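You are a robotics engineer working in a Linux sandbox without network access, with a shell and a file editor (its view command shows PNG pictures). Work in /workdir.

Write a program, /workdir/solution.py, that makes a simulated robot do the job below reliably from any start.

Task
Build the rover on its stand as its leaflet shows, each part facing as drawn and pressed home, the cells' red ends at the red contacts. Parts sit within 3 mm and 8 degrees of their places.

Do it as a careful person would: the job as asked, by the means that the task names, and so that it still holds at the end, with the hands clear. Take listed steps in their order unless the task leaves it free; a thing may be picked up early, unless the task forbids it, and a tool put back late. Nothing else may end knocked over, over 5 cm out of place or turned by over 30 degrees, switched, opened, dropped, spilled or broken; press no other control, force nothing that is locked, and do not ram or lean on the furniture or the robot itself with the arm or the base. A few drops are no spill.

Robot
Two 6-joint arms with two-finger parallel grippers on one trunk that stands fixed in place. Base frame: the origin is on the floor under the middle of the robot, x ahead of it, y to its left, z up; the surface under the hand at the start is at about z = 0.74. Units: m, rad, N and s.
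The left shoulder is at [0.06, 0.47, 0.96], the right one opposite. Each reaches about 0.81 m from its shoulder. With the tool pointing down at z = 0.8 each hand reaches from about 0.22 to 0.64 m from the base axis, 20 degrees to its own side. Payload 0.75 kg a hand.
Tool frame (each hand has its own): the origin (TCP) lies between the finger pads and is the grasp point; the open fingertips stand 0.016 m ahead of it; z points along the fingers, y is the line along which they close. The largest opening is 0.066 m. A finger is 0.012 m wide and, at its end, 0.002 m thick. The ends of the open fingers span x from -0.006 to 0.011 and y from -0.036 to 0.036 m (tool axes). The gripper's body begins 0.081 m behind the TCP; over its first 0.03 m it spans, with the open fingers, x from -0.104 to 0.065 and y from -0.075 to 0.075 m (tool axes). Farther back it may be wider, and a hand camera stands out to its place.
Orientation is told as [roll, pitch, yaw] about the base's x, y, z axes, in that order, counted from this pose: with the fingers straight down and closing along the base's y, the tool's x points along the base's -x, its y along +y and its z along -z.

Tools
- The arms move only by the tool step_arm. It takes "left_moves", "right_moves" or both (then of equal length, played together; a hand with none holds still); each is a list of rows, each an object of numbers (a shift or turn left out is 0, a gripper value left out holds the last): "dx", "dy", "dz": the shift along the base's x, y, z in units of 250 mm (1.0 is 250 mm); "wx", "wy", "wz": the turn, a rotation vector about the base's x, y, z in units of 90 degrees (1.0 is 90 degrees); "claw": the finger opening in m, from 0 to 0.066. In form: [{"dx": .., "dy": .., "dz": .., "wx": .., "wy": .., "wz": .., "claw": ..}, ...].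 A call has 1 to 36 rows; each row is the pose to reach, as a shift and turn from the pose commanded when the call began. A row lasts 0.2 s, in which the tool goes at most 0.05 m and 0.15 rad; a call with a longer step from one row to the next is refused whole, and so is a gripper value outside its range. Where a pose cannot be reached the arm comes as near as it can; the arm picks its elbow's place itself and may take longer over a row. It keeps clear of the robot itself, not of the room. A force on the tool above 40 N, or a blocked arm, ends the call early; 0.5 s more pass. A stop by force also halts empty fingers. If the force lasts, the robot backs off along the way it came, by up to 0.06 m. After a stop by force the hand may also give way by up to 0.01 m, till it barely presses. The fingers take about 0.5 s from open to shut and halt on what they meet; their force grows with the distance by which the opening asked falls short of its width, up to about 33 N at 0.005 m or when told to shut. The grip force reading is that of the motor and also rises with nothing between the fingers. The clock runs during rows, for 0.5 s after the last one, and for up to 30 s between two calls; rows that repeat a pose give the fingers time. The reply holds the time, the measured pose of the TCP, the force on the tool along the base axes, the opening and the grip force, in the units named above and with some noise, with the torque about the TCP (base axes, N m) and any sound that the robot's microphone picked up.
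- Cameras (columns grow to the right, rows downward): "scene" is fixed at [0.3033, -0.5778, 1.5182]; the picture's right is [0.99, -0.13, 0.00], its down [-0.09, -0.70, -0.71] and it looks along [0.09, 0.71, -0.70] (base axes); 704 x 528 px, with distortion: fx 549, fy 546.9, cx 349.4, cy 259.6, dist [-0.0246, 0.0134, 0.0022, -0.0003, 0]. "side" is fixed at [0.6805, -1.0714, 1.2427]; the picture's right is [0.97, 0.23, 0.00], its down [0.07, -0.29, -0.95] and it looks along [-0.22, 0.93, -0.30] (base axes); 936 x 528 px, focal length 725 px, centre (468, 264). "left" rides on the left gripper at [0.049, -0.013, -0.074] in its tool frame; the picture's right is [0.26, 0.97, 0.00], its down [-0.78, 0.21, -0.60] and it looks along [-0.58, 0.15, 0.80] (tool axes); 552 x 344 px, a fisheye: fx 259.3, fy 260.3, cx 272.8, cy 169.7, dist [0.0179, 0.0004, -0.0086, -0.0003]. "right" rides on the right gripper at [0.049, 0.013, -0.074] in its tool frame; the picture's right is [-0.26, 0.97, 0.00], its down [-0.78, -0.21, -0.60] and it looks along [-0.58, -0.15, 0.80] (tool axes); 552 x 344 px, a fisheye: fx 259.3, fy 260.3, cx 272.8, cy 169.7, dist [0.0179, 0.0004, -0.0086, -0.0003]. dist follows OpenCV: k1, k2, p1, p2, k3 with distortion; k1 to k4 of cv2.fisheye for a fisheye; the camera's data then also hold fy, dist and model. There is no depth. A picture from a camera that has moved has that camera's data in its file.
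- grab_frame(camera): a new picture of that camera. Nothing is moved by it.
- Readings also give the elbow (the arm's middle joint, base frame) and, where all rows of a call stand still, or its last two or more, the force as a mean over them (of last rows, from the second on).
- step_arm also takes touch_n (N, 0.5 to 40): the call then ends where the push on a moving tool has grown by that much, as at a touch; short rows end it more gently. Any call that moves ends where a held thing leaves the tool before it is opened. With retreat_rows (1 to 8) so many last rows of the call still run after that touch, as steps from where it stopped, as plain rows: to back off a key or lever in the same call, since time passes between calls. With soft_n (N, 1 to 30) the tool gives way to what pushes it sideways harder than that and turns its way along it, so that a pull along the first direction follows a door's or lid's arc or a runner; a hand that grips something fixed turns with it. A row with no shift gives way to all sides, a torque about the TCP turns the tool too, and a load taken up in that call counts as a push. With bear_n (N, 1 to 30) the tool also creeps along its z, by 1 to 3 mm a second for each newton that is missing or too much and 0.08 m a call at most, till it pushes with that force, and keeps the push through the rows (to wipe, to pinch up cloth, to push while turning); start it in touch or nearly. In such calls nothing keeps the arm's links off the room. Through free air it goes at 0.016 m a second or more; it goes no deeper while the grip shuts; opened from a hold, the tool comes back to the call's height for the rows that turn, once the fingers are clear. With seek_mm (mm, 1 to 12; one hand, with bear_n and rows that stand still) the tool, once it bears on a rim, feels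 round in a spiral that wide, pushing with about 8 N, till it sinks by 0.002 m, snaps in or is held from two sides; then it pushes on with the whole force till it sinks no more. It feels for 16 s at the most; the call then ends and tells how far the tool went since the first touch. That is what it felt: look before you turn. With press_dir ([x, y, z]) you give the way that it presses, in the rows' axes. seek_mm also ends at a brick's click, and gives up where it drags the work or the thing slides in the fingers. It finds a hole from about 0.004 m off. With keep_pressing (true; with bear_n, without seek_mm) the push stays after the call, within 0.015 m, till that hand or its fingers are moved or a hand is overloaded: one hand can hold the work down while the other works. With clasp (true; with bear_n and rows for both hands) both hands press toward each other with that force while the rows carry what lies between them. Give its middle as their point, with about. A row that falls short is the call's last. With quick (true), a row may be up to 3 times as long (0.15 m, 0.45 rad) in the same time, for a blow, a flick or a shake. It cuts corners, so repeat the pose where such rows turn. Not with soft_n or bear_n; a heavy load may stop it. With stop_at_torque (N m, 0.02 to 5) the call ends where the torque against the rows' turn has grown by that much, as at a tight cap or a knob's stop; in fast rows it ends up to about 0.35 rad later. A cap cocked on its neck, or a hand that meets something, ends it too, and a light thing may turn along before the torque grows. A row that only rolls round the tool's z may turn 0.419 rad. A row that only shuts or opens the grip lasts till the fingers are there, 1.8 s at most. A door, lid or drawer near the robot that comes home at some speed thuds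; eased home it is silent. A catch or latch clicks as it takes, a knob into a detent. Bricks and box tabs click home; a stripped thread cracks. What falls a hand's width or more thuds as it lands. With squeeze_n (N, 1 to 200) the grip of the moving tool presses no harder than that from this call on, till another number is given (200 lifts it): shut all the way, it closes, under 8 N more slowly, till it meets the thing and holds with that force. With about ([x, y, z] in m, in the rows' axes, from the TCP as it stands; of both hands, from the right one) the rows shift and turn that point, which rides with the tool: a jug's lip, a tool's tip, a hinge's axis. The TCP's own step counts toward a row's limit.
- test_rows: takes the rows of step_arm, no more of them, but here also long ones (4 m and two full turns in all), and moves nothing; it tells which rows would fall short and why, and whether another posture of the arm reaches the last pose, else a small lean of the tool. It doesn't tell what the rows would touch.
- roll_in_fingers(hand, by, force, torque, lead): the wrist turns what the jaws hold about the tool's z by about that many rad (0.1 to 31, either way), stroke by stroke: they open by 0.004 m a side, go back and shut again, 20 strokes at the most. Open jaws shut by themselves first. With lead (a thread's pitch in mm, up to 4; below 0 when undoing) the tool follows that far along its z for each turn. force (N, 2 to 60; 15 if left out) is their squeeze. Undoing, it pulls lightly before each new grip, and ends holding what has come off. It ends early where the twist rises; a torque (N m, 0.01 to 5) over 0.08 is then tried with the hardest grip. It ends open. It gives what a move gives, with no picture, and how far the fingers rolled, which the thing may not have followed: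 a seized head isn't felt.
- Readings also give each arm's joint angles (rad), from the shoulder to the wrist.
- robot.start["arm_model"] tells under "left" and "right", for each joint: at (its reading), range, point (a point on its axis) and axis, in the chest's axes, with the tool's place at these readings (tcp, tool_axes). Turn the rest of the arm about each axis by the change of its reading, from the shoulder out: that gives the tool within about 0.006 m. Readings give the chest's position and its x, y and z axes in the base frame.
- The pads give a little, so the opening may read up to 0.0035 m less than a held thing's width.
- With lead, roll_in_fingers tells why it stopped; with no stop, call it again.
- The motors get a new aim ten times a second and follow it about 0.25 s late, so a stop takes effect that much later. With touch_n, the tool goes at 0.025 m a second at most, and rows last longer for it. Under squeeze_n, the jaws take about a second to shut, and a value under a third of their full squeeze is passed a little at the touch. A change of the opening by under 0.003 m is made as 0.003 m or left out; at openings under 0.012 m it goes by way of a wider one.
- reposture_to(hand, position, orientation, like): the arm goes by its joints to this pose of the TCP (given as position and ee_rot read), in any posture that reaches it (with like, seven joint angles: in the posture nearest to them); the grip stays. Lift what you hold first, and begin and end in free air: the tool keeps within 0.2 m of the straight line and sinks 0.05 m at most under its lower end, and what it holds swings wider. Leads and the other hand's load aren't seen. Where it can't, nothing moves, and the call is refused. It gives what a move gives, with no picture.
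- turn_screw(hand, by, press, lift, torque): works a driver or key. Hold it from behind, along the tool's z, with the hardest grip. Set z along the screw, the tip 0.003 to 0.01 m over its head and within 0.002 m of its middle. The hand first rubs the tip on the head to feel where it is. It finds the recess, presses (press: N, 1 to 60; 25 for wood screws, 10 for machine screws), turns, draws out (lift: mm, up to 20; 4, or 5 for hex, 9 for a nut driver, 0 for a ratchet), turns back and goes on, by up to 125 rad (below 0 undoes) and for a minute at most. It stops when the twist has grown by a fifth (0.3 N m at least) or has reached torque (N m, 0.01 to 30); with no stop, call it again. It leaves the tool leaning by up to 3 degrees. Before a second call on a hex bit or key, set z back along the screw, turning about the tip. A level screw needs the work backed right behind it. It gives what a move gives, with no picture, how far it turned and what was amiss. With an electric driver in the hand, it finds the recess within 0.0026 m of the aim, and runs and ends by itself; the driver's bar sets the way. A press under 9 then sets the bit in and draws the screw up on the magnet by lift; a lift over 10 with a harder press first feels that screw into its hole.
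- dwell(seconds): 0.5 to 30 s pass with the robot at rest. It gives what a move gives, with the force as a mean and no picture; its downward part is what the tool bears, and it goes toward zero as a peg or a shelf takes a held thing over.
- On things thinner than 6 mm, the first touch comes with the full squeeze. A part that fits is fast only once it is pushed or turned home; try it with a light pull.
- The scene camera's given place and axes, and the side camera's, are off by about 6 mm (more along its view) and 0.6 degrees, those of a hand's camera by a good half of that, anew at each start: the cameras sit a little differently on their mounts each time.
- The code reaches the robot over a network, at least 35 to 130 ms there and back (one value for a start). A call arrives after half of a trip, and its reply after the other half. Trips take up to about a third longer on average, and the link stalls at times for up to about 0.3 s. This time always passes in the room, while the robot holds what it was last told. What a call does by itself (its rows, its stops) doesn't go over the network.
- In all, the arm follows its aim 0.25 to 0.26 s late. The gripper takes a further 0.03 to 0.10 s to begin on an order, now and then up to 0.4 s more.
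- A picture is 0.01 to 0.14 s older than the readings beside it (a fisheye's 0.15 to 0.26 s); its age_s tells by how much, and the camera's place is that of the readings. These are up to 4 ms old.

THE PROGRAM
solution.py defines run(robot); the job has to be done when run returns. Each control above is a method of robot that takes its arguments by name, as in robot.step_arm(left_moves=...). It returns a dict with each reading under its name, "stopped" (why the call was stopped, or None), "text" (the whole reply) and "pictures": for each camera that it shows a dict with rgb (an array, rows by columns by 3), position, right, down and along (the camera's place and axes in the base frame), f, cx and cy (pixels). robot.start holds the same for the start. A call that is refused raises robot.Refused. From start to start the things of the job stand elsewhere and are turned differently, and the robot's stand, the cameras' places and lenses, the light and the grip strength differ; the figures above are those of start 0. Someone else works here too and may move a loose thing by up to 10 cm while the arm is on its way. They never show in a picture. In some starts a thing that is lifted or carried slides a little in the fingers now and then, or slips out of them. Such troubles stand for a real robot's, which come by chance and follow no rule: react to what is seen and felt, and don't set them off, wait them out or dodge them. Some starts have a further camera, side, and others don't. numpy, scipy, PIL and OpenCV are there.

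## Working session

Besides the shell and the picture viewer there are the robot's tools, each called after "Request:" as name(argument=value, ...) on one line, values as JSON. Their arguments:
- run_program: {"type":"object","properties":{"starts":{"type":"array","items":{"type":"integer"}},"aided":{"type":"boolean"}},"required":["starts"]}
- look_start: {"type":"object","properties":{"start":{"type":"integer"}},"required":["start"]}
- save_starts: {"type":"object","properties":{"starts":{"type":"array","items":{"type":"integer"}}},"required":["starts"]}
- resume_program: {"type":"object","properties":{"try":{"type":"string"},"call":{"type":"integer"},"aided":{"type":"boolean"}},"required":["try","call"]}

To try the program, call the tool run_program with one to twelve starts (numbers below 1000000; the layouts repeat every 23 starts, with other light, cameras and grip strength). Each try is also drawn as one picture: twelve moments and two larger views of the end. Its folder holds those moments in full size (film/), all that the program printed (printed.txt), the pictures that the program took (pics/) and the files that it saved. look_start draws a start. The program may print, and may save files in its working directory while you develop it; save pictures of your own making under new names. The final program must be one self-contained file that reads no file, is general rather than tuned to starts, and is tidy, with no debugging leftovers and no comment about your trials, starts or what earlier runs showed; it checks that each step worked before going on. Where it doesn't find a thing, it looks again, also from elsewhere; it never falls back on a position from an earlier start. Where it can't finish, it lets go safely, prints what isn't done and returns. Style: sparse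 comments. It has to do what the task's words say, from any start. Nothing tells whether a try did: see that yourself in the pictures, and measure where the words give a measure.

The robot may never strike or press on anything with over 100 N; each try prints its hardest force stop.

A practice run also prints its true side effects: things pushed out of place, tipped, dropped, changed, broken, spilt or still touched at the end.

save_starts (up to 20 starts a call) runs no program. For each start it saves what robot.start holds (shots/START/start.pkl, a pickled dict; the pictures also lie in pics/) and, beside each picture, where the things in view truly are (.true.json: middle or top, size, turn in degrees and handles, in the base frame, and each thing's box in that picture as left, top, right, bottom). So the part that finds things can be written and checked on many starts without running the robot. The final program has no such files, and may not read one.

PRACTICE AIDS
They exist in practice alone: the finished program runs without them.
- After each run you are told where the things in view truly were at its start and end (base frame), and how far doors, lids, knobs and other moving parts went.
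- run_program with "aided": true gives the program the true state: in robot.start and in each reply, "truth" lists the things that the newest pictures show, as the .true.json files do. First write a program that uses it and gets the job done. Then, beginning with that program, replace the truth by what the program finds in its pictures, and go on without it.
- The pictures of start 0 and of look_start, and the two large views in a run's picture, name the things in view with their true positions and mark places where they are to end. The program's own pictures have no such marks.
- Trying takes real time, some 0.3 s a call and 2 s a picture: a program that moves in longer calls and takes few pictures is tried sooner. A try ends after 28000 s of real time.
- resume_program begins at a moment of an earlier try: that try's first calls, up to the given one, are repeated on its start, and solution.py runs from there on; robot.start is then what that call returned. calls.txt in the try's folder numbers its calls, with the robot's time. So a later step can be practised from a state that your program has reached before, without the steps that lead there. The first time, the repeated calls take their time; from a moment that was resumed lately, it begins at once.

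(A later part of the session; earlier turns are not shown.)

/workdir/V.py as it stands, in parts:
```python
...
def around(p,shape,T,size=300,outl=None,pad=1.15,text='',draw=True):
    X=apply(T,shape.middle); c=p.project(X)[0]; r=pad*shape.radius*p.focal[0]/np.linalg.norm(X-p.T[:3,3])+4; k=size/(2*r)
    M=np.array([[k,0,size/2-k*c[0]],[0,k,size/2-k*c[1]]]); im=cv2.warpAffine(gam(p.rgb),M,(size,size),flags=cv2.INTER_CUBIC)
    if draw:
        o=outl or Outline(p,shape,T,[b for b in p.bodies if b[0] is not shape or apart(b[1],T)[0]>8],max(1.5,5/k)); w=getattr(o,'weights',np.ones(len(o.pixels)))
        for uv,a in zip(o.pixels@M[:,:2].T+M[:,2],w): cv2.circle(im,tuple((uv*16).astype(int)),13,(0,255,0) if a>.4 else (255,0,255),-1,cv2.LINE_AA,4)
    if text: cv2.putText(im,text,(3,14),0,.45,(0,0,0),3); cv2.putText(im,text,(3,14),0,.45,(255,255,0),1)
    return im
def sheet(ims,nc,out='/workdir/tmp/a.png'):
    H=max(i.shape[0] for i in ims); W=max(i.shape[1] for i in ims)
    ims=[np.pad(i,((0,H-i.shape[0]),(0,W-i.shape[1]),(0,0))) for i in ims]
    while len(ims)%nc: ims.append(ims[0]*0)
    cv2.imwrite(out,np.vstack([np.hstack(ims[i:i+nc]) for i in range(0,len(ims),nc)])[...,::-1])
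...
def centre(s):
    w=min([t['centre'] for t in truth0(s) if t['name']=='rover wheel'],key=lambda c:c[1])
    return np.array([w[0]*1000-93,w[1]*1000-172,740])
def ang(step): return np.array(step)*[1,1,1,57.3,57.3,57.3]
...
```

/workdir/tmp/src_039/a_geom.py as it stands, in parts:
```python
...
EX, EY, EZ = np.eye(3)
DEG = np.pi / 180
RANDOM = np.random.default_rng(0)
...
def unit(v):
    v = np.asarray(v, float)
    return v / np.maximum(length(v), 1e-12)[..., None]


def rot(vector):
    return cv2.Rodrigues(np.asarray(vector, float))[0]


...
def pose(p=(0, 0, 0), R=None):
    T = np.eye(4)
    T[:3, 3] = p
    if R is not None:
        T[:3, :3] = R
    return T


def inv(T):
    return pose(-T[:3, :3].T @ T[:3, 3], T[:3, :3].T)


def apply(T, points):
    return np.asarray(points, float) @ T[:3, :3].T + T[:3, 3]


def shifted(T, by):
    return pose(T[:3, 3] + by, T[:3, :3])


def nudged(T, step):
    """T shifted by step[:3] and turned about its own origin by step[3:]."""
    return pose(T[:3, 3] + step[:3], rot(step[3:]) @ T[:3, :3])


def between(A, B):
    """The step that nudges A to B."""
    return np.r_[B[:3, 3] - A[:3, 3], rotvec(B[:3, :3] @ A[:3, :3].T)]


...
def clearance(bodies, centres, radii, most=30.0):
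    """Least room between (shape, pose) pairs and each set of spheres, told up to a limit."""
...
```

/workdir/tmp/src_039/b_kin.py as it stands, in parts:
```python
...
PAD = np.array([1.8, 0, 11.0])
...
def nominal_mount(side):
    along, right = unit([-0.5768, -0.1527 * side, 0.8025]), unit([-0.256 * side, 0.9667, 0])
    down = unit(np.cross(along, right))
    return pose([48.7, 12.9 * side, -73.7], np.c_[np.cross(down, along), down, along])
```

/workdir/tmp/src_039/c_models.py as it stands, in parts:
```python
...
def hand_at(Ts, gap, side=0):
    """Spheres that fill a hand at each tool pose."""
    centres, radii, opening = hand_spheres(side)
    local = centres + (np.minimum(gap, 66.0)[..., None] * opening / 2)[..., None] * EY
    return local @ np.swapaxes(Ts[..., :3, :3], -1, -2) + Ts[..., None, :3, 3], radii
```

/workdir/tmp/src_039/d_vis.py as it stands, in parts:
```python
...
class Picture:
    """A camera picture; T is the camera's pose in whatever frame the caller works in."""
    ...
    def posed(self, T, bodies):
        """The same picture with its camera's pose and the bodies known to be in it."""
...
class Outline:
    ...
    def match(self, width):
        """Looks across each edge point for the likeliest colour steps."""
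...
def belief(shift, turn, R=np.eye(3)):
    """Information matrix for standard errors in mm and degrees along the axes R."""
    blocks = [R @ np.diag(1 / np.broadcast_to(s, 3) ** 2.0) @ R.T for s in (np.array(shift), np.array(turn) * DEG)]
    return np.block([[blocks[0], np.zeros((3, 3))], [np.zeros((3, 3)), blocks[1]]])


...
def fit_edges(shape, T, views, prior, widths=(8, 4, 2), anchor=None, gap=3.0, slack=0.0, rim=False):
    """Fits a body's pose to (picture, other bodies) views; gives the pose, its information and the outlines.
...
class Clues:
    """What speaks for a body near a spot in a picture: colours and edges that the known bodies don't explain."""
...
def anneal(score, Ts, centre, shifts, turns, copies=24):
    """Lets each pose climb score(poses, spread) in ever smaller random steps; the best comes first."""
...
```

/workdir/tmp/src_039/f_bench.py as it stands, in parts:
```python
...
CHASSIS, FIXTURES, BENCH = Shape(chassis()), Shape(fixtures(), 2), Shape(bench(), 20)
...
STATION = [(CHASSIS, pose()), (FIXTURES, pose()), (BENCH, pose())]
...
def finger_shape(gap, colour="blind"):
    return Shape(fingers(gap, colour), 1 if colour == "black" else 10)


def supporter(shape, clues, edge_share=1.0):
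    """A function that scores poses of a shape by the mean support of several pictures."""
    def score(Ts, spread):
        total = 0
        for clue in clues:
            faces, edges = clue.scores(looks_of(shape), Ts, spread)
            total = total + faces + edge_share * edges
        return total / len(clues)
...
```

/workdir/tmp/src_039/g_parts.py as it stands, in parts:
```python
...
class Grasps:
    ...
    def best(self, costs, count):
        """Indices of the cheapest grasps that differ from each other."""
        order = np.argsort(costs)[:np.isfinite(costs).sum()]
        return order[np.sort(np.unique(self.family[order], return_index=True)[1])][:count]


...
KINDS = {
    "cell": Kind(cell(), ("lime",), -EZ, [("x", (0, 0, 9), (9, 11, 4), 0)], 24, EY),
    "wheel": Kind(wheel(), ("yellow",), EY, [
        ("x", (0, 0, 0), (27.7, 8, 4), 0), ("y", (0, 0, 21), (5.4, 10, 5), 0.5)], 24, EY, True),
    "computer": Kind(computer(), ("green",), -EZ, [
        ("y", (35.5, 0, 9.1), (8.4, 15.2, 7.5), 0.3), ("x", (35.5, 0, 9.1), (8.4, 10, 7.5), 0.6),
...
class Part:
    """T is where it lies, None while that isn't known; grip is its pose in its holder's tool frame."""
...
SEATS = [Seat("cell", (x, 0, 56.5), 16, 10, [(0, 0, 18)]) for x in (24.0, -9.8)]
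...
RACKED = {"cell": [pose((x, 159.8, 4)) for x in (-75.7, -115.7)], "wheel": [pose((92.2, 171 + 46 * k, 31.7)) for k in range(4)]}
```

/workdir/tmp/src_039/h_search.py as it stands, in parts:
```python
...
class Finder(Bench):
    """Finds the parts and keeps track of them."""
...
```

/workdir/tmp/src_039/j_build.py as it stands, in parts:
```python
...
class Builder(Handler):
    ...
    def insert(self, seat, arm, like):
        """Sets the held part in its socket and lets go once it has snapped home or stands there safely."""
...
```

```bash
cd /workdir; sed -n 60,228p src/h_search.py; sed -n 40,77p src/b_kin.py
```

```text
    def spots(self, kind, taken):
        """Places where the pictures agree on a kind's colours, or on unexplained edges; best first."""
        value, points = np.zeros(len(self.points)), self.points
        for picture, (index, pixels, weight) in zip(self.pictures, self.rays):
            hint = picture.hint(kind.keys)
            for shape, T in taken:
                corners = picture.project(apply(T, shape.vertices))
                if picture.inside(corners).any() and np.ptp(corners, axis=0).max() < 400:
                    outline = cv2.convexHull(corners.round().astype(np.int32))
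                    cv2.polylines(cv2.fillConvexPoly(hint, outline, 0), [outline], True, 0, 7)
            value[index] += weight * np.sqrt(sample(hint, pixels))
        value = (value / self.weight) ** 2 * (1 - points[:, 2] / 400)
        value = np.ravel([cv2.GaussianBlur(layer, (0, 0), kind.shape.radius / 16 + 0.3) for layer in value.reshape(self.size)])
        value[(np.abs(points[:, 1]) > 398) | (points[:, 0] < -192)] *= 0.35
        if not kind.keys:
            # Without a colour to go by, a part can't be told from the things of the next station.
            value[next_door(points)] = 0
        found, top = [], value.max()
        while len(found) < (6 if kind.keys else 10) and value.max() > max(0.15 * top, 0.003):
            found.append(points[value.argmax()])
            value[np.linalg.norm(points[:, :2] - found[-1][:2], axis=1) < min(kind.shape.radius + 8, 38)] = 0
        return found


class Finder(Bench):
    """Finds the parts and keeps track of them."""

    def refreshed(self, picture, *but):
        return picture.posed(picture.T, self.bodies(*but) + picture.hands)

    def witnesses(self, pictures, spot, part):
        """The pictures that show a spot best, with all else that is known drawn in."""
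        points = spot + sphere_points(30) * (1, 1, 0.2) * part.shape.radius
        worth = [visibility(p, points) ** 2 * p.focal[0] / np.linalg.norm(spot - p.T[:3, 3]) for p in pictures]
        return [self.refreshed(pictures[k], part) for k in np.argsort(worth)[:-5:-1] if worth[k] > 0.25 * max(worth)]

    def identify(self, part, chart):
        """Searches a chart's pictures for a part; gives the support for the place found."""
        kind, pictures, best = part.kind, chart.pictures, 0.12
        taken = [(other.shape, other.T) for other in self.parts if other.T is not None and not other.holder] + part.dismissed
        for T in RACKED.get(part.name, ()):
            spot = apply(T, part.shape.middle)
            views, free = self.witnesses(pictures, spot, part), all(apart(T, other)[0] > 15 for _, other in taken)
            if views and free and kind.scorer(views, spot, 10)(T[None], 3)[0] > FAINTEST:
                part.T = T
                return 1.0
        for spot in chart.spots(kind, taken):
            views = self.witnesses(pictures, spot, part)
            if views:
                Ts, scores = kind.guesses(kind.scorer(views, spot, 35), spot, 4 + part.shape.radius / 4)
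                scores *= (1 if len(views) > 1 else 0.8) * (0.5 if next_door(spot) else 1)
                if scores[0] > best:
                    part.T, best = Ts[0], scores[0]
                dbg("identify", part.name, spot, scores[:2], len(views))
            if best > 1.1:
                break
        return best

    def confirm(self, part, chart, support):
        """Takes a close look where a part was seen only faintly, and at the next likeliest places if it isn't there."""
        for _ in range(3):
            if part.T is None or support > 0.55:
                return
            try:
                return self.examine(part)
            except Missing:
                part.T = None
                support = self.identify(part, chart)
        part.T = part.T if support > 0.55 else None

    def lost(self):
        return [part for name in KINDS for part in self.parts if part.name == name and part.T is None and not part.holder]

    def observer(self, spot, distance, **wishes):
        """Brings the hand that has the better view of a spot there."""
        costs = [self.viewpoints(arm, spot, distance, **wishes)[1][0] + 1.5 * self.parked(arm) + 100 * bool(arm.load)
                 for arm in self.arms]
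        arm = self.arms[np.argmin(costs)]
        self.park(self.other(arm))
        self.go_to_view(arm, spot, distance, **wishes)
        return arm

    def survey(self, near=None, pictures=()):
        """Looks for the parts whose place isn't known: round a spot first, then all over the bench."""
        rounds = [(LOOKOUTS, 75, MAT), (np.array(LOOKOUTS[::-1]) * 1.1 + (15, 0), 55, TABLE)]
        if near is not None:
            near = np.clip(near[:2], *MAT)
            rounds.insert(0, (near + np.outer((-1, 1), (0, 40)), 65, np.clip(near + np.outer((-1, 1), (180, 180)), *TABLE)))
        margin, self.margin = self.margin, 45
        for spots, elevation, corners in rounds:
            pictures = list(pictures)
            for spot in spots:
                try:
                    arm = self.observer(np.r_[spot, 10], 290, elevation=elevation, unlike=[p.T[:3, 3] for p in pictures[-1:]])
                    pictures.append(self.look(arm))
                except Trouble:
                    continue
            for arm in self.arms:
                self.park(arm)
            chart = Chart(pictures + [self.overview()], self.easel, corners)
            for part, support in [(part, self.identify(part, chart)) for part in self.lost()]:
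                self.confirm(part, chart, support)
            if not self.lost():
                break
        self.margin = margin

    def search(self, parts):
        """Looks everywhere for one of these parts, also where they were ruled out."""
        for part in parts:
            part.dismissed = []
        self.survey()
        if all(part.T is None for part in parts):
            raise Trouble(f"no {parts[0].name} is in sight")

    def examine(self, part):
        """Looks at a loose part from close by and fixes its pose."""
        spot, views, scores = part.middle, [], [0]
        for elevation in (70, 45, 50):
            try:
                eyes = [view.T[:3, 3] for view in views]
                arm = self.observer(spot, 120 + part.shape.radius, elevation=elevation, unlike=eyes, but=[part])
            except Trouble:
                continue
            views.append(self.look(arm, part))
            if elevation < 70:
                Ts, scores = part.kind.guesses(part.kind.scorer(views, spot, 20), spot, 6, [part.T])
                rival = [s for T, s in zip(Ts, scores) if part.kind.gap(Ts[0], T)[1] > 25 * DEG]
                dbg("examine", part.name, scores[:3], rival[:1], part.kind.gap(part.T, Ts[0]))
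                if scores[0] > 0.5 and max(rival, default=0) < 0.9 * scores[0]:
                    break
        if scores[0] < (0.85 if next_door(spot) else 0.4 if part.kind.keys else 0.28):
            part.dismissed = part.dismissed[-2:] + [(part.shape, part.T)]
            raise Missing(part, "isn't where it was seen")
        part.T = fit_edges(part.shape, Ts[0], [(p, p.bodies) for p in views], belief(4, 6), (6, 4, 2), gap=2, slack=0.8)[0]
        part.facing = facing(part, part.T, views)
        dbg_facing(part)
        if part.facing < -0.5:
            part.facing = 0.0
            part.T = self.match(part, part.T @ ABOUT_FACE, views, 3, 4)[0]
        self.walls[0] = NEXT_STATION, pose(min(part.middle[1] + 450, 0) * EY)

    def sunk(self, part):
        """How far a part seems to lie below or above what it stands on, where that is an error of sight."""
        feet = apply(part.T, part.kind.corners)
        feet = feet[feet[:, 2] < feet[:, 2].min() + 1]
        gaps = np.array([cast(self.bodies(part), foot + 4.5 * EZ, -EZ[None])[0][0] - 4.5 for foot in feet])
        gaps = gaps[gaps < 2.5]
        return np.median(gaps) if len(gaps) else min(feet[0, 2], 0)

    @staticmethod
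    def match(part, T, pictures, shift, turn, R=np.eye(3)):
        """A part's pose in some pictures, near T by these errors along the axes R, and the support for it."""
        shape, middle = part.shape, apply(T, part.shape.middle)
        prior, M = belief(shift, turn, R), lever(middle - T[:3, 3])
        clues = [Clues(picture, middle, shape.radius + 3 * np.max(shift)) for picture in pictures]
        support = supporter(shape, clues, 1.0 if part.kind.keys else 2.0)

        def score(Ts, spread):
            steps = np.c_[Ts[:, :3, :3] @ shape.middle + Ts[:, :3, 3] - middle,
                          Rotation.from_matrix(Ts[:, :3, :3] @ T[:3, :3].T).as_rotvec()]
            return support(Ts, spread) - 0.01 * ((steps @ prior) * steps).sum(1)

        scale = np.array([1, 0.7, 0.5, 0.3, 0.2])
        Ts, scores = anneal(score, np.array([T] * 3), shape.middle, scale * np.max(shift), scale * np.max(turn), 50)
        found, *_ = fit_edges(shape, Ts[0], [(p, p.bodies) for p in pictures], M.T @ prior @ M, (5, 3, 2), T, 2, 0.3)
        if scores[0] > FAINTEST:
            part.facing += facing(part, found, pictures)
        dbg_match(part, T, found, pictures, _[1], scores[0])
        return found, scores[0]
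        fore = upper @ about(1, q[2])
        wrist = fore @ about(2, self.side * q[3]) @ about(1, q[4])
        elbow = self.shoulder + upper @ UPPER_ARM
        return upper, fore, wrist, wrist @ about(2, self.side * q[5]), elbow, elbow + fore[..., 2] * FOREARM

    def forward(self, q):
        *_, R, _, wrist = self.links(q)
        return poses(wrist + R[..., 2] * HAND_LENGTH, R)

    def solve(self, T):
        """Joint angles with the elbow up, and the distance from shoulder to wrist."""
        R = T[..., :3, :3]
        w = T[..., :3, 3] - R[..., 2] * HAND_LENGTH - self.shoulder
        reach, upper = np.linalg.norm(w, axis=-1), np.linalg.norm(UPPER_ARM)
        crank = np.arctan2(UPPER_ARM[0], UPPER_ARM[2])
        bend = np.arccos(np.clip((reach ** 2 - upper ** 2 - FOREARM ** 2) / (2 * upper * FOREARM), -1, 1))
        waist = np.arctan2(w[..., 1], w[..., 0])
        lift = (np.arctan2(np.hypot(w[..., 0], w[..., 1]), w[..., 2]) - crank
                - np.arctan2(FOREARM * np.sin(bend), upper + FOREARM * np.cos(bend)))
        M = np.swapaxes(about(2, waist) @ about(1, lift + bend + crank), -1, -2) @ R
        q = [self.side * (waist - self.heading), lift, bend + crank, self.side * np.arctan2(M[..., 1, 2], M[..., 0, 2]),
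             np.arccos(np.clip(M[..., 2, 2], -1, 1)), self.side * np.arctan2(M[..., 2, 1], -M[..., 2, 0])]
        return np.stack(q, -1), reach

    def jacobian(self, q):
        """How the tool is nudged by each joint."""
        upper, fore, wrist, R, elbow, centre = self.links(q)
        axes = np.array([self.side * EZ, upper[:, 1], upper[:, 1], self.side * fore[:, 2], wrist[:, 1], self.side * R[:, 2]])
        levers = centre + R[:, 2] * HAND_LENGTH - np.array([self.shoulder, self.shoulder, elbow, centre, centre, centre])
        return np.c_[np.cross(axes, levers), axes].T


def nominal_mount(side):
    along, right = unit([-0.5768, -0.1527 * side, 0.8025]), unit([-0.256 * side, 0.9667, 0])
    down = unit(np.cross(along, right))
    return pose([48.7, 12.9 * side, -73.7], np.c_[np.cross(down, along), down, along])
```

```bash
cd /workdir; cat > tmp/m238.py <<'E'
import sys; sys.path.insert(0,'/workdir')
from V import *
def load(run,n):
    f=glob.glob(f'/workdir/runs/{run}/pics/{n:03d}_*.json')[0]; d=json.load(open(f)); d['rgb']=cv2.imread(f[:-4]+'png')[...,::-1].copy(); return Picture(d)
def station_view(run,n,c,extra=[]):
    p=load(run,n); T=pose(-c)@p.T
    q=p.posed(T,[(BENCH,pose())]); score=supporter(CHASSIS,[Clues(q,CHASSIS.middle,200)])
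    Ts=np.array([nudged(pose(),s) for s in RANDOM.normal(size=(1500,6))*[14,14,14,.05,.05,.05]]); Ts=Ts[np.argsort(-score(Ts,16))[:8]]
    A=anneal(score,Ts,CHASSIS.middle,(10,8,6,4,3,2,2,1),(4,3,3,2,2,1.5,1,1),40)[0][0]; T=inv(A)@T
    for _ in range(2):
        q=p.posed(T,STATION+extra+[(CHASSIS,pose())]); A,_,(o,)=fit_edges(CHASSIS,pose(),[(q,STATION+extra)],belief(10,5),(8,5,3,2),None,3); T=inv(A)@T
    print(n,'w',o.weights.sum().round(),o.weights.mean().round(2),T[:3,3]); return p.posed(T,STATION+extra+[(CHASSIS,pose())])
if __name__=='__main__':
    run='039_start238'; c=centre(238); cells=[(KINDS['cell'].shape,s.T) for s in SEATS[:2]]; part=Part('fuse'); seat=SEATS[2]
    P={n:station_view(run,n,c,cells) for n in (193,215,221,242,247,250,252,254,256)}
    ims=[]
    for group in ((247,250,252,254,256),(250,252),(250,252,254),(215,),(242,)):
        T,s=Finder.match(part,shifted(seat.T,5*EZ),[P[n] for n in group],4,5)
        print(group,'%.2f'%s,ang(between(seat.T,T)))
        if len(group)==5: T5=T
    for n in P: ims+=[around(P[n],part.shape,T5 if n>245 else shifted(seat.T,7*EZ),300,pad=2.2,text=str(n),draw=d) for d in (False,True)]
    sheet(ims,6)
E
OMP_NUM_THREADS=1 timeout 300 python tmp/m238.py
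```

```text
193 w 164.0 0.29 [ 151.97 -188.19  178.61]
215 w 209.0 0.31 [ 173.91 -156.3   189.47]
221 w 305.0 0.36 [  88.01 -193.99  202.39]
242 w 257.0 0.37 [ 178.35 -186.89  136.16]
247 w 132.0 0.22 [-35.04 -46.18 152.88]
250 w 692.0 0.54 [ 29.41 -34.98 199.61]
252 w 316.0 0.54 [-58.91 -28.81 126.41]
254 w 431.0 0.54 [ 47.58  68.66 159.75]
256 w 305.0 0.48 [ 44.43  38.51 181.4 ]
(247, 250, 252, 254, 256) 0.49 [0.24 0.07 4.11 0.57 2.54 1.48]
(250, 252) 0.82 [ 0.76  0.04  4.12 -0.1   0.6   0.49]
(250, 252, 254) 0.68 [0.43 0.12 4.05 0.19 1.71 1.35]
(215,) 1.02 [ 0.08  2.1   5.4   0.37  6.06 -0.38]
(242,) 0.76 [0.12 2.98 5.08 2.94 6.51 1.92]
```

View /workdir/tmp/a.png

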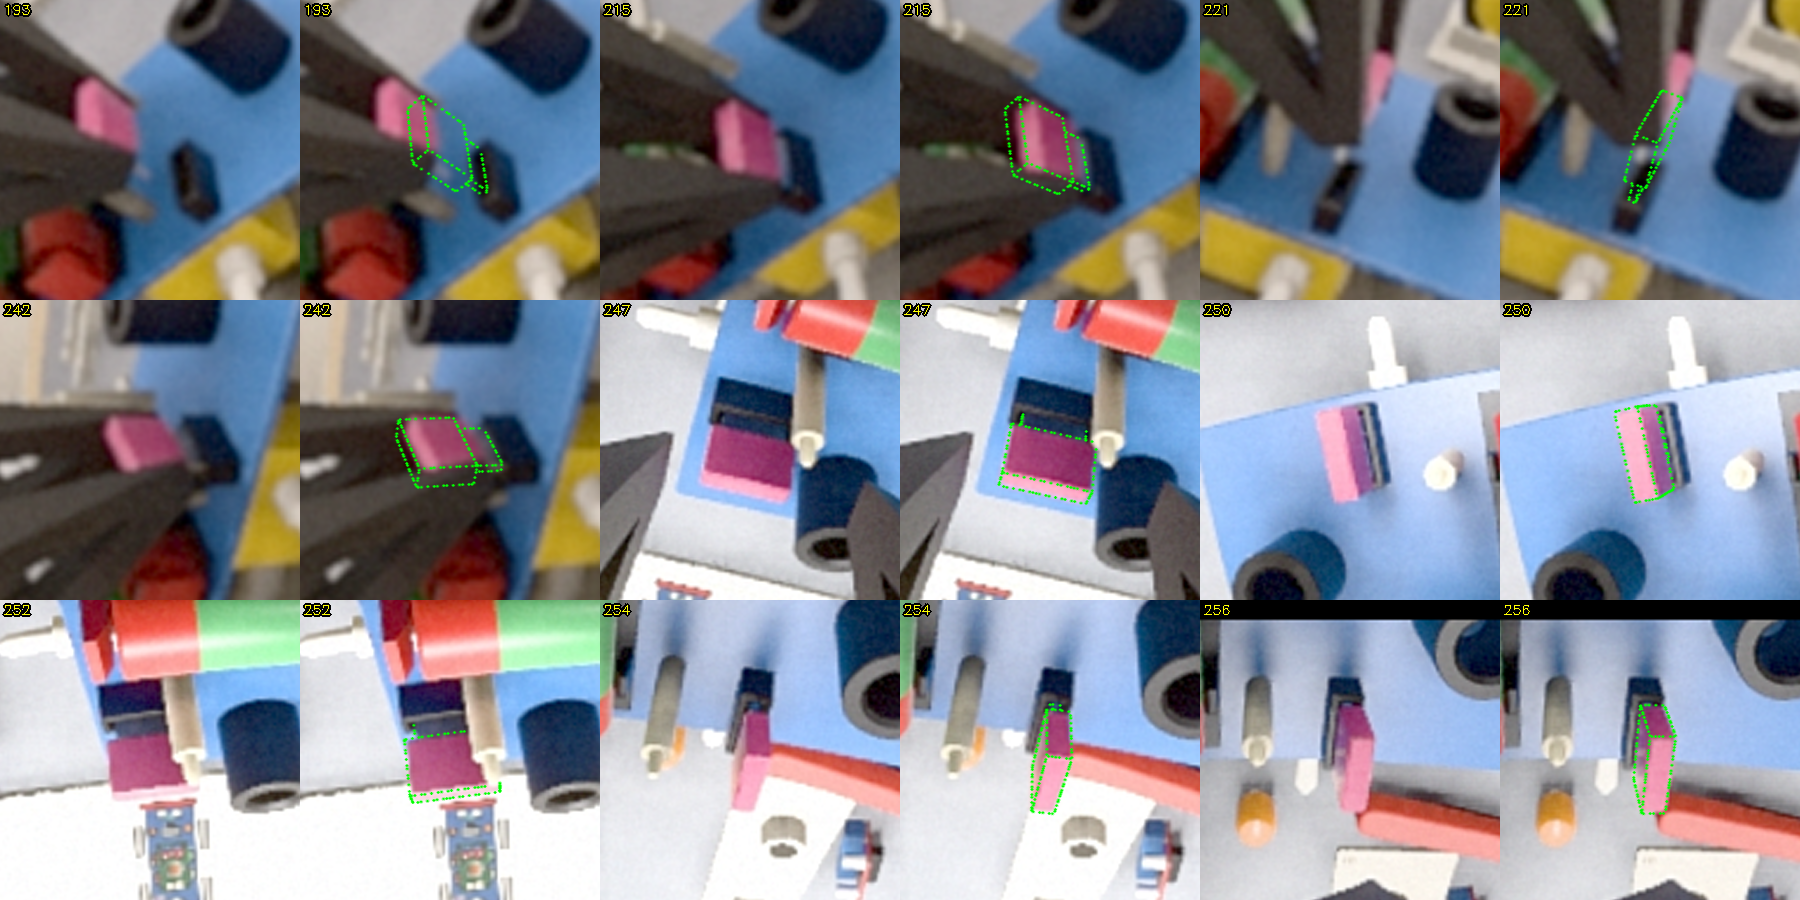

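```bash
cd /workdir; cat > tmp/m229.py <<'E'
import sys; sys.path.insert(0,'/workdir/tmp')
from m238 import *
run='039_start229'; part=Part('cell'); mount=nominal_mount(-1)
views=[(load(run,n).posed(mount,[]),[]) for n in (6,9,12,14)]
T=fit_edges(finger_shape(66,'black'),pose(),views,belief(3,.3),(30,16,8,4,2),gap=4,rim=True)[0]; mount=inv(T)@mount
ims=[]
for n in (71,74,161,188):
    p=load(run,n); p.grey=np.median(p.smooth[20:120,60:200].reshape(-1,3),0) if n!=74 else grey; grey=p.grey
    q=p.posed(mount,[(finger_shape(17),pose())]); best=[]
    for flip in (0,1):
      for a in range(-45,46,15):
        R=rot(EY*a*DEG)@np.array([[0,1,0],[1,0,0],[0,0,-1.]])@rot(EZ*np.pi*flip)
        T0=pose(PAD+rot(EY*a*DEG)@EZ*3.5,R)@pose((0,0,-9))
        best.append(Finder.match(part,T0,[q],(6,1,3),(2,8,2)))
    T,s=max(best,key=lambda b:b[1]); m=apply(T,(0,0,9)); ax=T[:3,1]*np.sign(T[0,1]); nrm=unit(np.cross(ax,EY))
    tips=np.array([(-3.1,0,16),(6.7,0,16)])
    print(n,'%.2f'%s,'middle',m,'axis',ax,'tips beyond the axis',(tips-m)@nrm)
    ims+=[around(q,part.shape,T,400,pad=1.3,text=str(n))]
sheet(ims,4)
E
OMP_NUM_THREADS=1 timeout 300 python tmp/m229.py; cat > tmp/cc.py <<'E'
import sys; sys.path.insert(0,'/workdir')
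from V import *
k=KINDS['cell']; g=k.grasps
p=apply(np.eye(4),(g.Ts[:,:3,:3]@PAD+g.Ts[:,:3,3]))-(0,0,9); z=g.Ts[:,:3,2]
back=-(p[:,[0,2]]*z[:,[0,2]]).sum(1)
sel=np.flatnonzero((z[:,2]<-.99)&(np.abs(p[:,1])<9))
for name,T,ob in (('seat',SEATS[1].T,[(CHASSIS,pose()),(k.shape,SEATS[0].T)]),('tray',RACKED['cell'][1],STATION)):
  for extra in (0,4,9):
    print(name,extra,[(round(float(p[i,1]),0),round(float(back[i]),1),round(float(g.costs[i]),2),round(float(clearance(ob,*hand_at((T@g.Ts[i])[None],np.array([18.+extra])),5)[0]),1)) for i in sel if g.Ts[i,0,1]>0 and abs(p[i,1])<1])
print(np.unique(back.round(1),return_counts=True))
E
OMP_NUM_THREADS=1 python tmp/cc.py; sed -n '/^def hand_spheres/,/^def [a-z_]*(/p;/^def hand_at/,/^def [a-z_]*(/p;/^def finger/,/^def [a-z_]*(/p' src/*.py
```

```text
71 1.43 middle [ 0.79  0.3  14.81] axis [ 1.   -0.    0.03] tips beyond the axis [1.3  1.02]
74 1.43 middle [ 0.83 -0.12 14.86] axis [1.   0.01 0.02] tips beyond the axis [1.22 1.03]
161 1.26 middle [ 4.99 -0.35 12.56] axis [ 0.96 -0.02 -0.3 ] tips beyond the axis [0.89 3.79]
188 1.23 middle [ 1.33  0.24 11.95] axis [ 0.97 -0.   -0.24] tips beyond the axis [2.85 5.24]
seat 0 [(0.0, -0.0, 0.04, 3.9), (0.0, 1.2, 0.22, 4.8), (0.0, 2.4, 0.58, 5.0), (0.0, 3.6, 0.94, 5.0)]
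seat 4 [(0.0, -0.0, 0.04, 3.9), (0.0, 1.2, 0.22, 4.6), (0.0, 2.4, 0.58, 4.9), (0.0, 3.6, 0.94, 5.0)]
seat 9 [(0.0, -0.0, 0.04, 4.4), (0.0, 1.2, 0.22, 4.6), (0.0, 2.4, 0.58, 5.0), (0.0, 3.6, 0.94, 5.0)]
tray 0 [(0.0, -0.0, 0.04, -1.3), (0.0, 1.2, 0.22, -0.9), (0.0, 2.4, 0.58, 0.3), (0.0, 3.6, 0.94, 1.5)]
tray 4 [(0.0, -0.0, 0.04, -1.3), (0.0, 1.2, 0.22, -0.9), (0.0, 2.4, 0.58, 0.3), (0.0, 3.6, 0.94, 1.5)]
tray 9 [(0.0, -0.0, 0.04, 1.1), (0.0, 1.2, 0.22, 1.1), (0.0, 2.4, 0.58, 1.6), (0.0, 3.6, 0.94, 2.4)]
(array([-0. ,  0.1,  0.2,  0.3,  0.6,  0.9,  1.1,  1.2,  1.8,  2.2,  2.4,  2.7,  3.4,  3.6]), array([300,  40,  80,  40,  80,  80,  40,  60,  80,  40,  20,  40,  40,  20]))
def fingers(gap, colour):
    blade = [(x, y, 16) for x in (-3.05, 6.7) for y in (-0.05, 2.15)] + [(17.7, 6.2, -36), (17.7, 25, -36), (-19, 25, -36)]
    blade += [(-28.5, 7.3, -57), (-28.5, 27.1, -57), (18.2, 7.3, -57), (18.2, 27.1, -57)]
    boss = loft([(circle(9.6), y) for y in (7.5, 26.6)], (16.8, -49.2), "y")
    root = loft([(rectangle(19.1, 9.5), z) for z in (-81, -57)], (-0.9, 17.5), "z")
    return [(colour, (np.array(points) + (0, gap / 2, 0)) * (1, side, 1), None, 0, "z")
            for side in (1, -1) for points in (blade, boss, root)]


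def palm():
def hand_spheres(side):
    """Centres, radii and, for the fingers, the side to which they open; far from the tips they leave more room."""
    rows = []
    for h in (1.2, 3.5, 6.5, 10.3, 15, 21, 28.5, 38, 50, 65, 83):
        k = min(h, 58)
        r = 1.0 + 0.16 * k
        for x in np.linspace(-3.05 - 0.35 * k + r, 6.7 + 0.21 * k - r, 4 if h < 5 else 3):
            rows += [(x, s * (0.12 * k + r), 16 - h, r + 0.05 * h, s) for s in (-1, 1)]
    rows += [(17, s * 17, -49, 15, s) for s in (-1, 1)]
    rows += [(0, y, -99, 27, 0) for y in (-56, -28, 0, 28, 56)]
    rows += [(0, 0, -130, 44, 0), (0, 0, -165, 44, 0), (0, 0, -200, 50, 0), (-45, 0, -112, 27, 0),
             (-80, -8, -104, 34, 0), (-80, 8, -104, 34, 0), (52, 13 * side, -86, 23, 0), (35, 13 * side, -110, 23, 0)]
    rows = np.array(rows)
    return rows[:, :3], rows[:, 3], rows[:, 4]


def hand_at(Ts, gap, side=0):
def hand_at(Ts, gap, side=0):
    """Spheres that fill a hand at each tool pose."""
    centres, radii, opening = hand_spheres(side)
    local = centres + (np.minimum(gap, 66.0)[..., None] * opening / 2)[..., None] * EY
    return local @ np.swapaxes(Ts[..., :3, :3], -1, -2) + Ts[..., None, :3, 3], radii
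# ---------------------------------------------------------------- pictures

class Picture:
    """A camera picture; T is the camera's pose in whatever frame the caller works in."""

    def __init__(self, data):
        self.rgb = data["rgb"]
        self.focal = np.array([data["f"], data.get("fy", data["f"])])
        self.centre = np.array([data["cx"], data["cy"]])
        self.dist = np.array(data.get("dist", np.zeros(5)), float)
        self.fisheye = data.get("model") == "fisheye"
        u, _, v = np.linalg.svd(np.array([data["right"], data["down"], data["along"]]).T)
        self.T = pose(np.array(data["position"]) * 1000, u @ v)
        self.size = np.array(self.rgb.shape[1::-1])
        self.smooth = cv2.GaussianBlur(self.rgb.astype(np.float32), (0, 0), 0.6)
        self.grey = np.array([125, 120, 125], np.float32)
        self.bodies, self.hands, self.layers, self.sighted = [], [], {}, False

    def posed(self, T, bodies):
        """The same picture with its camera's pose and the bodies known to be in it."""
        other = copy.copy(self)
        for cached in ("backdrop", "clues"):
            vars(other).pop(cached, None)
        other.T, other.bodies = T, bodies
        if T is not self.T:
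            other.layers = {}
            other.balance()
        return other

    def balance(self):
        """Takes the white balance from where the mat should show."""
        points = np.array([(x, y, 0) for x in range(-180, 401, 20) for y in range(-380, 381, 20)], float)
        points = points[self.inside(self.project(points), 10)]
        colour = cast(self.bodies, self.T[:3, 3], unit(points - self.T[:3, 3]))[1]
        points = points[colour == COLOUR_NAMES.index("mat")]
        if len(points) >= 25:
            self.grey = np.median(sample(self.smooth, self.project(points)), 0)

    def backdrop(self):
        """Depth and colour of the known bodies at each pixel."""
        u, v = np.meshgrid(*(np.arange(0.5, n, 2) for n in self.size))
        pixels, rays = np.c_[u.ravel(), v.ravel()], None
        depth, colour = np.where(self.inside(pixels, 1), np.float32(5000), 0), np.full(u.size, -1, np.int8)
        for shape, T in self.bodies:
            if (shape, T.tobytes()) not in self.layers:
                rays = self.rays(pixels) if rays is None else rays
                d, c, _, body = cast([(shape, T)], self.T[:3, 3], rays)
                index = np.flatnonzero(body == 0)
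                self.layers[shape, T.tobytes()] = index, d[index].astype(np.float32), c[index].astype(np.int8)
            index, d, c = self.layers[shape, T.tobytes()]
            nearer = d < depth[index]
            depth[index[nearer]], colour[index[nearer]] = d[nearer], c[nearer]
        return [x.reshape(u.shape).repeat(2, 0).repeat(2, 1)[:self.size[1], :self.size[0]] for x in (depth, colour)]

    def clues(self):
        return Clues(self, self.T[:3, 3] + self.T[:3, 2], 1000)

    def hint(self, colours):
        """Where the picture shows these colours, or without any, edges, that nothing known explains."""
        known = cv2.erode(np.uint8(~np.isin(self.backdrop[1], (-1, COLOUR_NAMES.index("paper")))), np.ones((7, 7))) > 0
        if colours:
            return np.max([self.clues.favour(COLOUR_NAMES.index(c)) for c in colours], 0).clip(0) * known
        edges = np.linalg.norm(cv2.GaussianBlur(self.clues.edges, (0, 0), 1.5), axis=2)
        plain = (self.clues.favour(COLOUR_NAMES.index("grey")) > -0.7) & known
        return cv2.GaussianBlur((edges - 0.15).clip(0) * plain, (0, 0), 3)

    def tones(self, rgb):
        """Brightness and two hue coordinates, measured against the mat; what is overexposed counts as white."""
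        x = rgb / self.grey
        mean = x.mean(-1, keepdims=True)
        light, hue = np.log(mean + 0.12), x @ np.float32([(1, 0.5), (-1, 0.5), (0, -1)]) / (mean + 0.25)
        glare = np.minimum((rgb.mean(-1, keepdims=True) - 205) / 25, (light - 0.2) / 0.1).clip(0, 1)
        glare = glare * np.exp(-(hue * hue).sum(-1, keepdims=True) / 0.02)
        return np.concatenate([light, hue + glare * (np.float32(COLOURS["white"][2:4]) - hue)], -1)

    def project(self, points):
        x, y, z = ((np.atleast_2d(points) - self.T[:3, 3]) @ self.T[:3, :3]).T
        d = self.dist
        if self.fisheye:
            r = np.maximum(np.hypot(x, y), 1e-9)
            a = np.minimum(np.arctan2(r, z), 1.6)
            s = a * (1 + a * a * (d[0] + a * a * (d[1] + a * a * (d[2] + a * a * d[3])))) / r
            s = np.where(a < 1.3, s, 3 / r)
            return np.c_[x * s, y * s] * self.focal + self.centre
        x, y = np.clip(np.array([x, y]) / np.maximum(z, 1e-3), -1.5, 1.5)
        r2 = x * x + y * y
        s = 1 + r2 * (d[0] + r2 * (d[1] + r2 * d[4]))
        return np.c_[x * s + 2 * d[2] * x * y + d[3] * (r2 + 2 * x * x),
                     y * s + 2 * d[3] * x * y + d[2] * (r2 + 2 * y * y)] * self.focal + self.centre

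    def rays(self, pixels):
        x, y = ((np.atleast_2d(pixels) - self.centre) / self.focal).T
        d = self.dist
        if self.fisheye:
            r = np.maximum(np.hypot(x, y), 1e-9)
            a = r
            for _ in range(5):
                a = r / (1 + a * a * (d[0] + a * a * (d[1] + a * a * (d[2] + a * a * d[3]))))
            return np.c_[x * np.sin(a) / r, y * np.sin(a) / r, np.cos(a)] @ self.T[:3, :3].T
        u, v = x, y
        for _ in range(5):
            r2 = u * u + v * v
            s = 1 + r2 * (d[0] + r2 * (d[1] + r2 * d[4]))
            u, v = ((x - 2 * d[2] * u * v - d[3] * (r2 + 2 * u * u)) / s,
                    (y - 2 * d[3] * u * v - d[2] * (r2 + 2 * v * v)) / s)
        return unit(np.c_[u, v, np.ones_like(u)]) @ self.T[:3, :3].T

    def inside(self, pixels, margin=3):
        ok = ((pixels >= margin) & (pixels <= self.size - 1 - margin)).all(-1)
        if self.fisheye:
            ok &= np.linalg.norm(pixels - self.centre, axis=-1) < 0.485 * self.size[0] - margin
        return ok


def likeness(tones, colours):
def finger_shape(gap, colour="blind"):
    return Shape(fingers(gap, colour), 1 if colour == "black" else 10)


def supporter(shape, clues, edge_share=1.0):
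```

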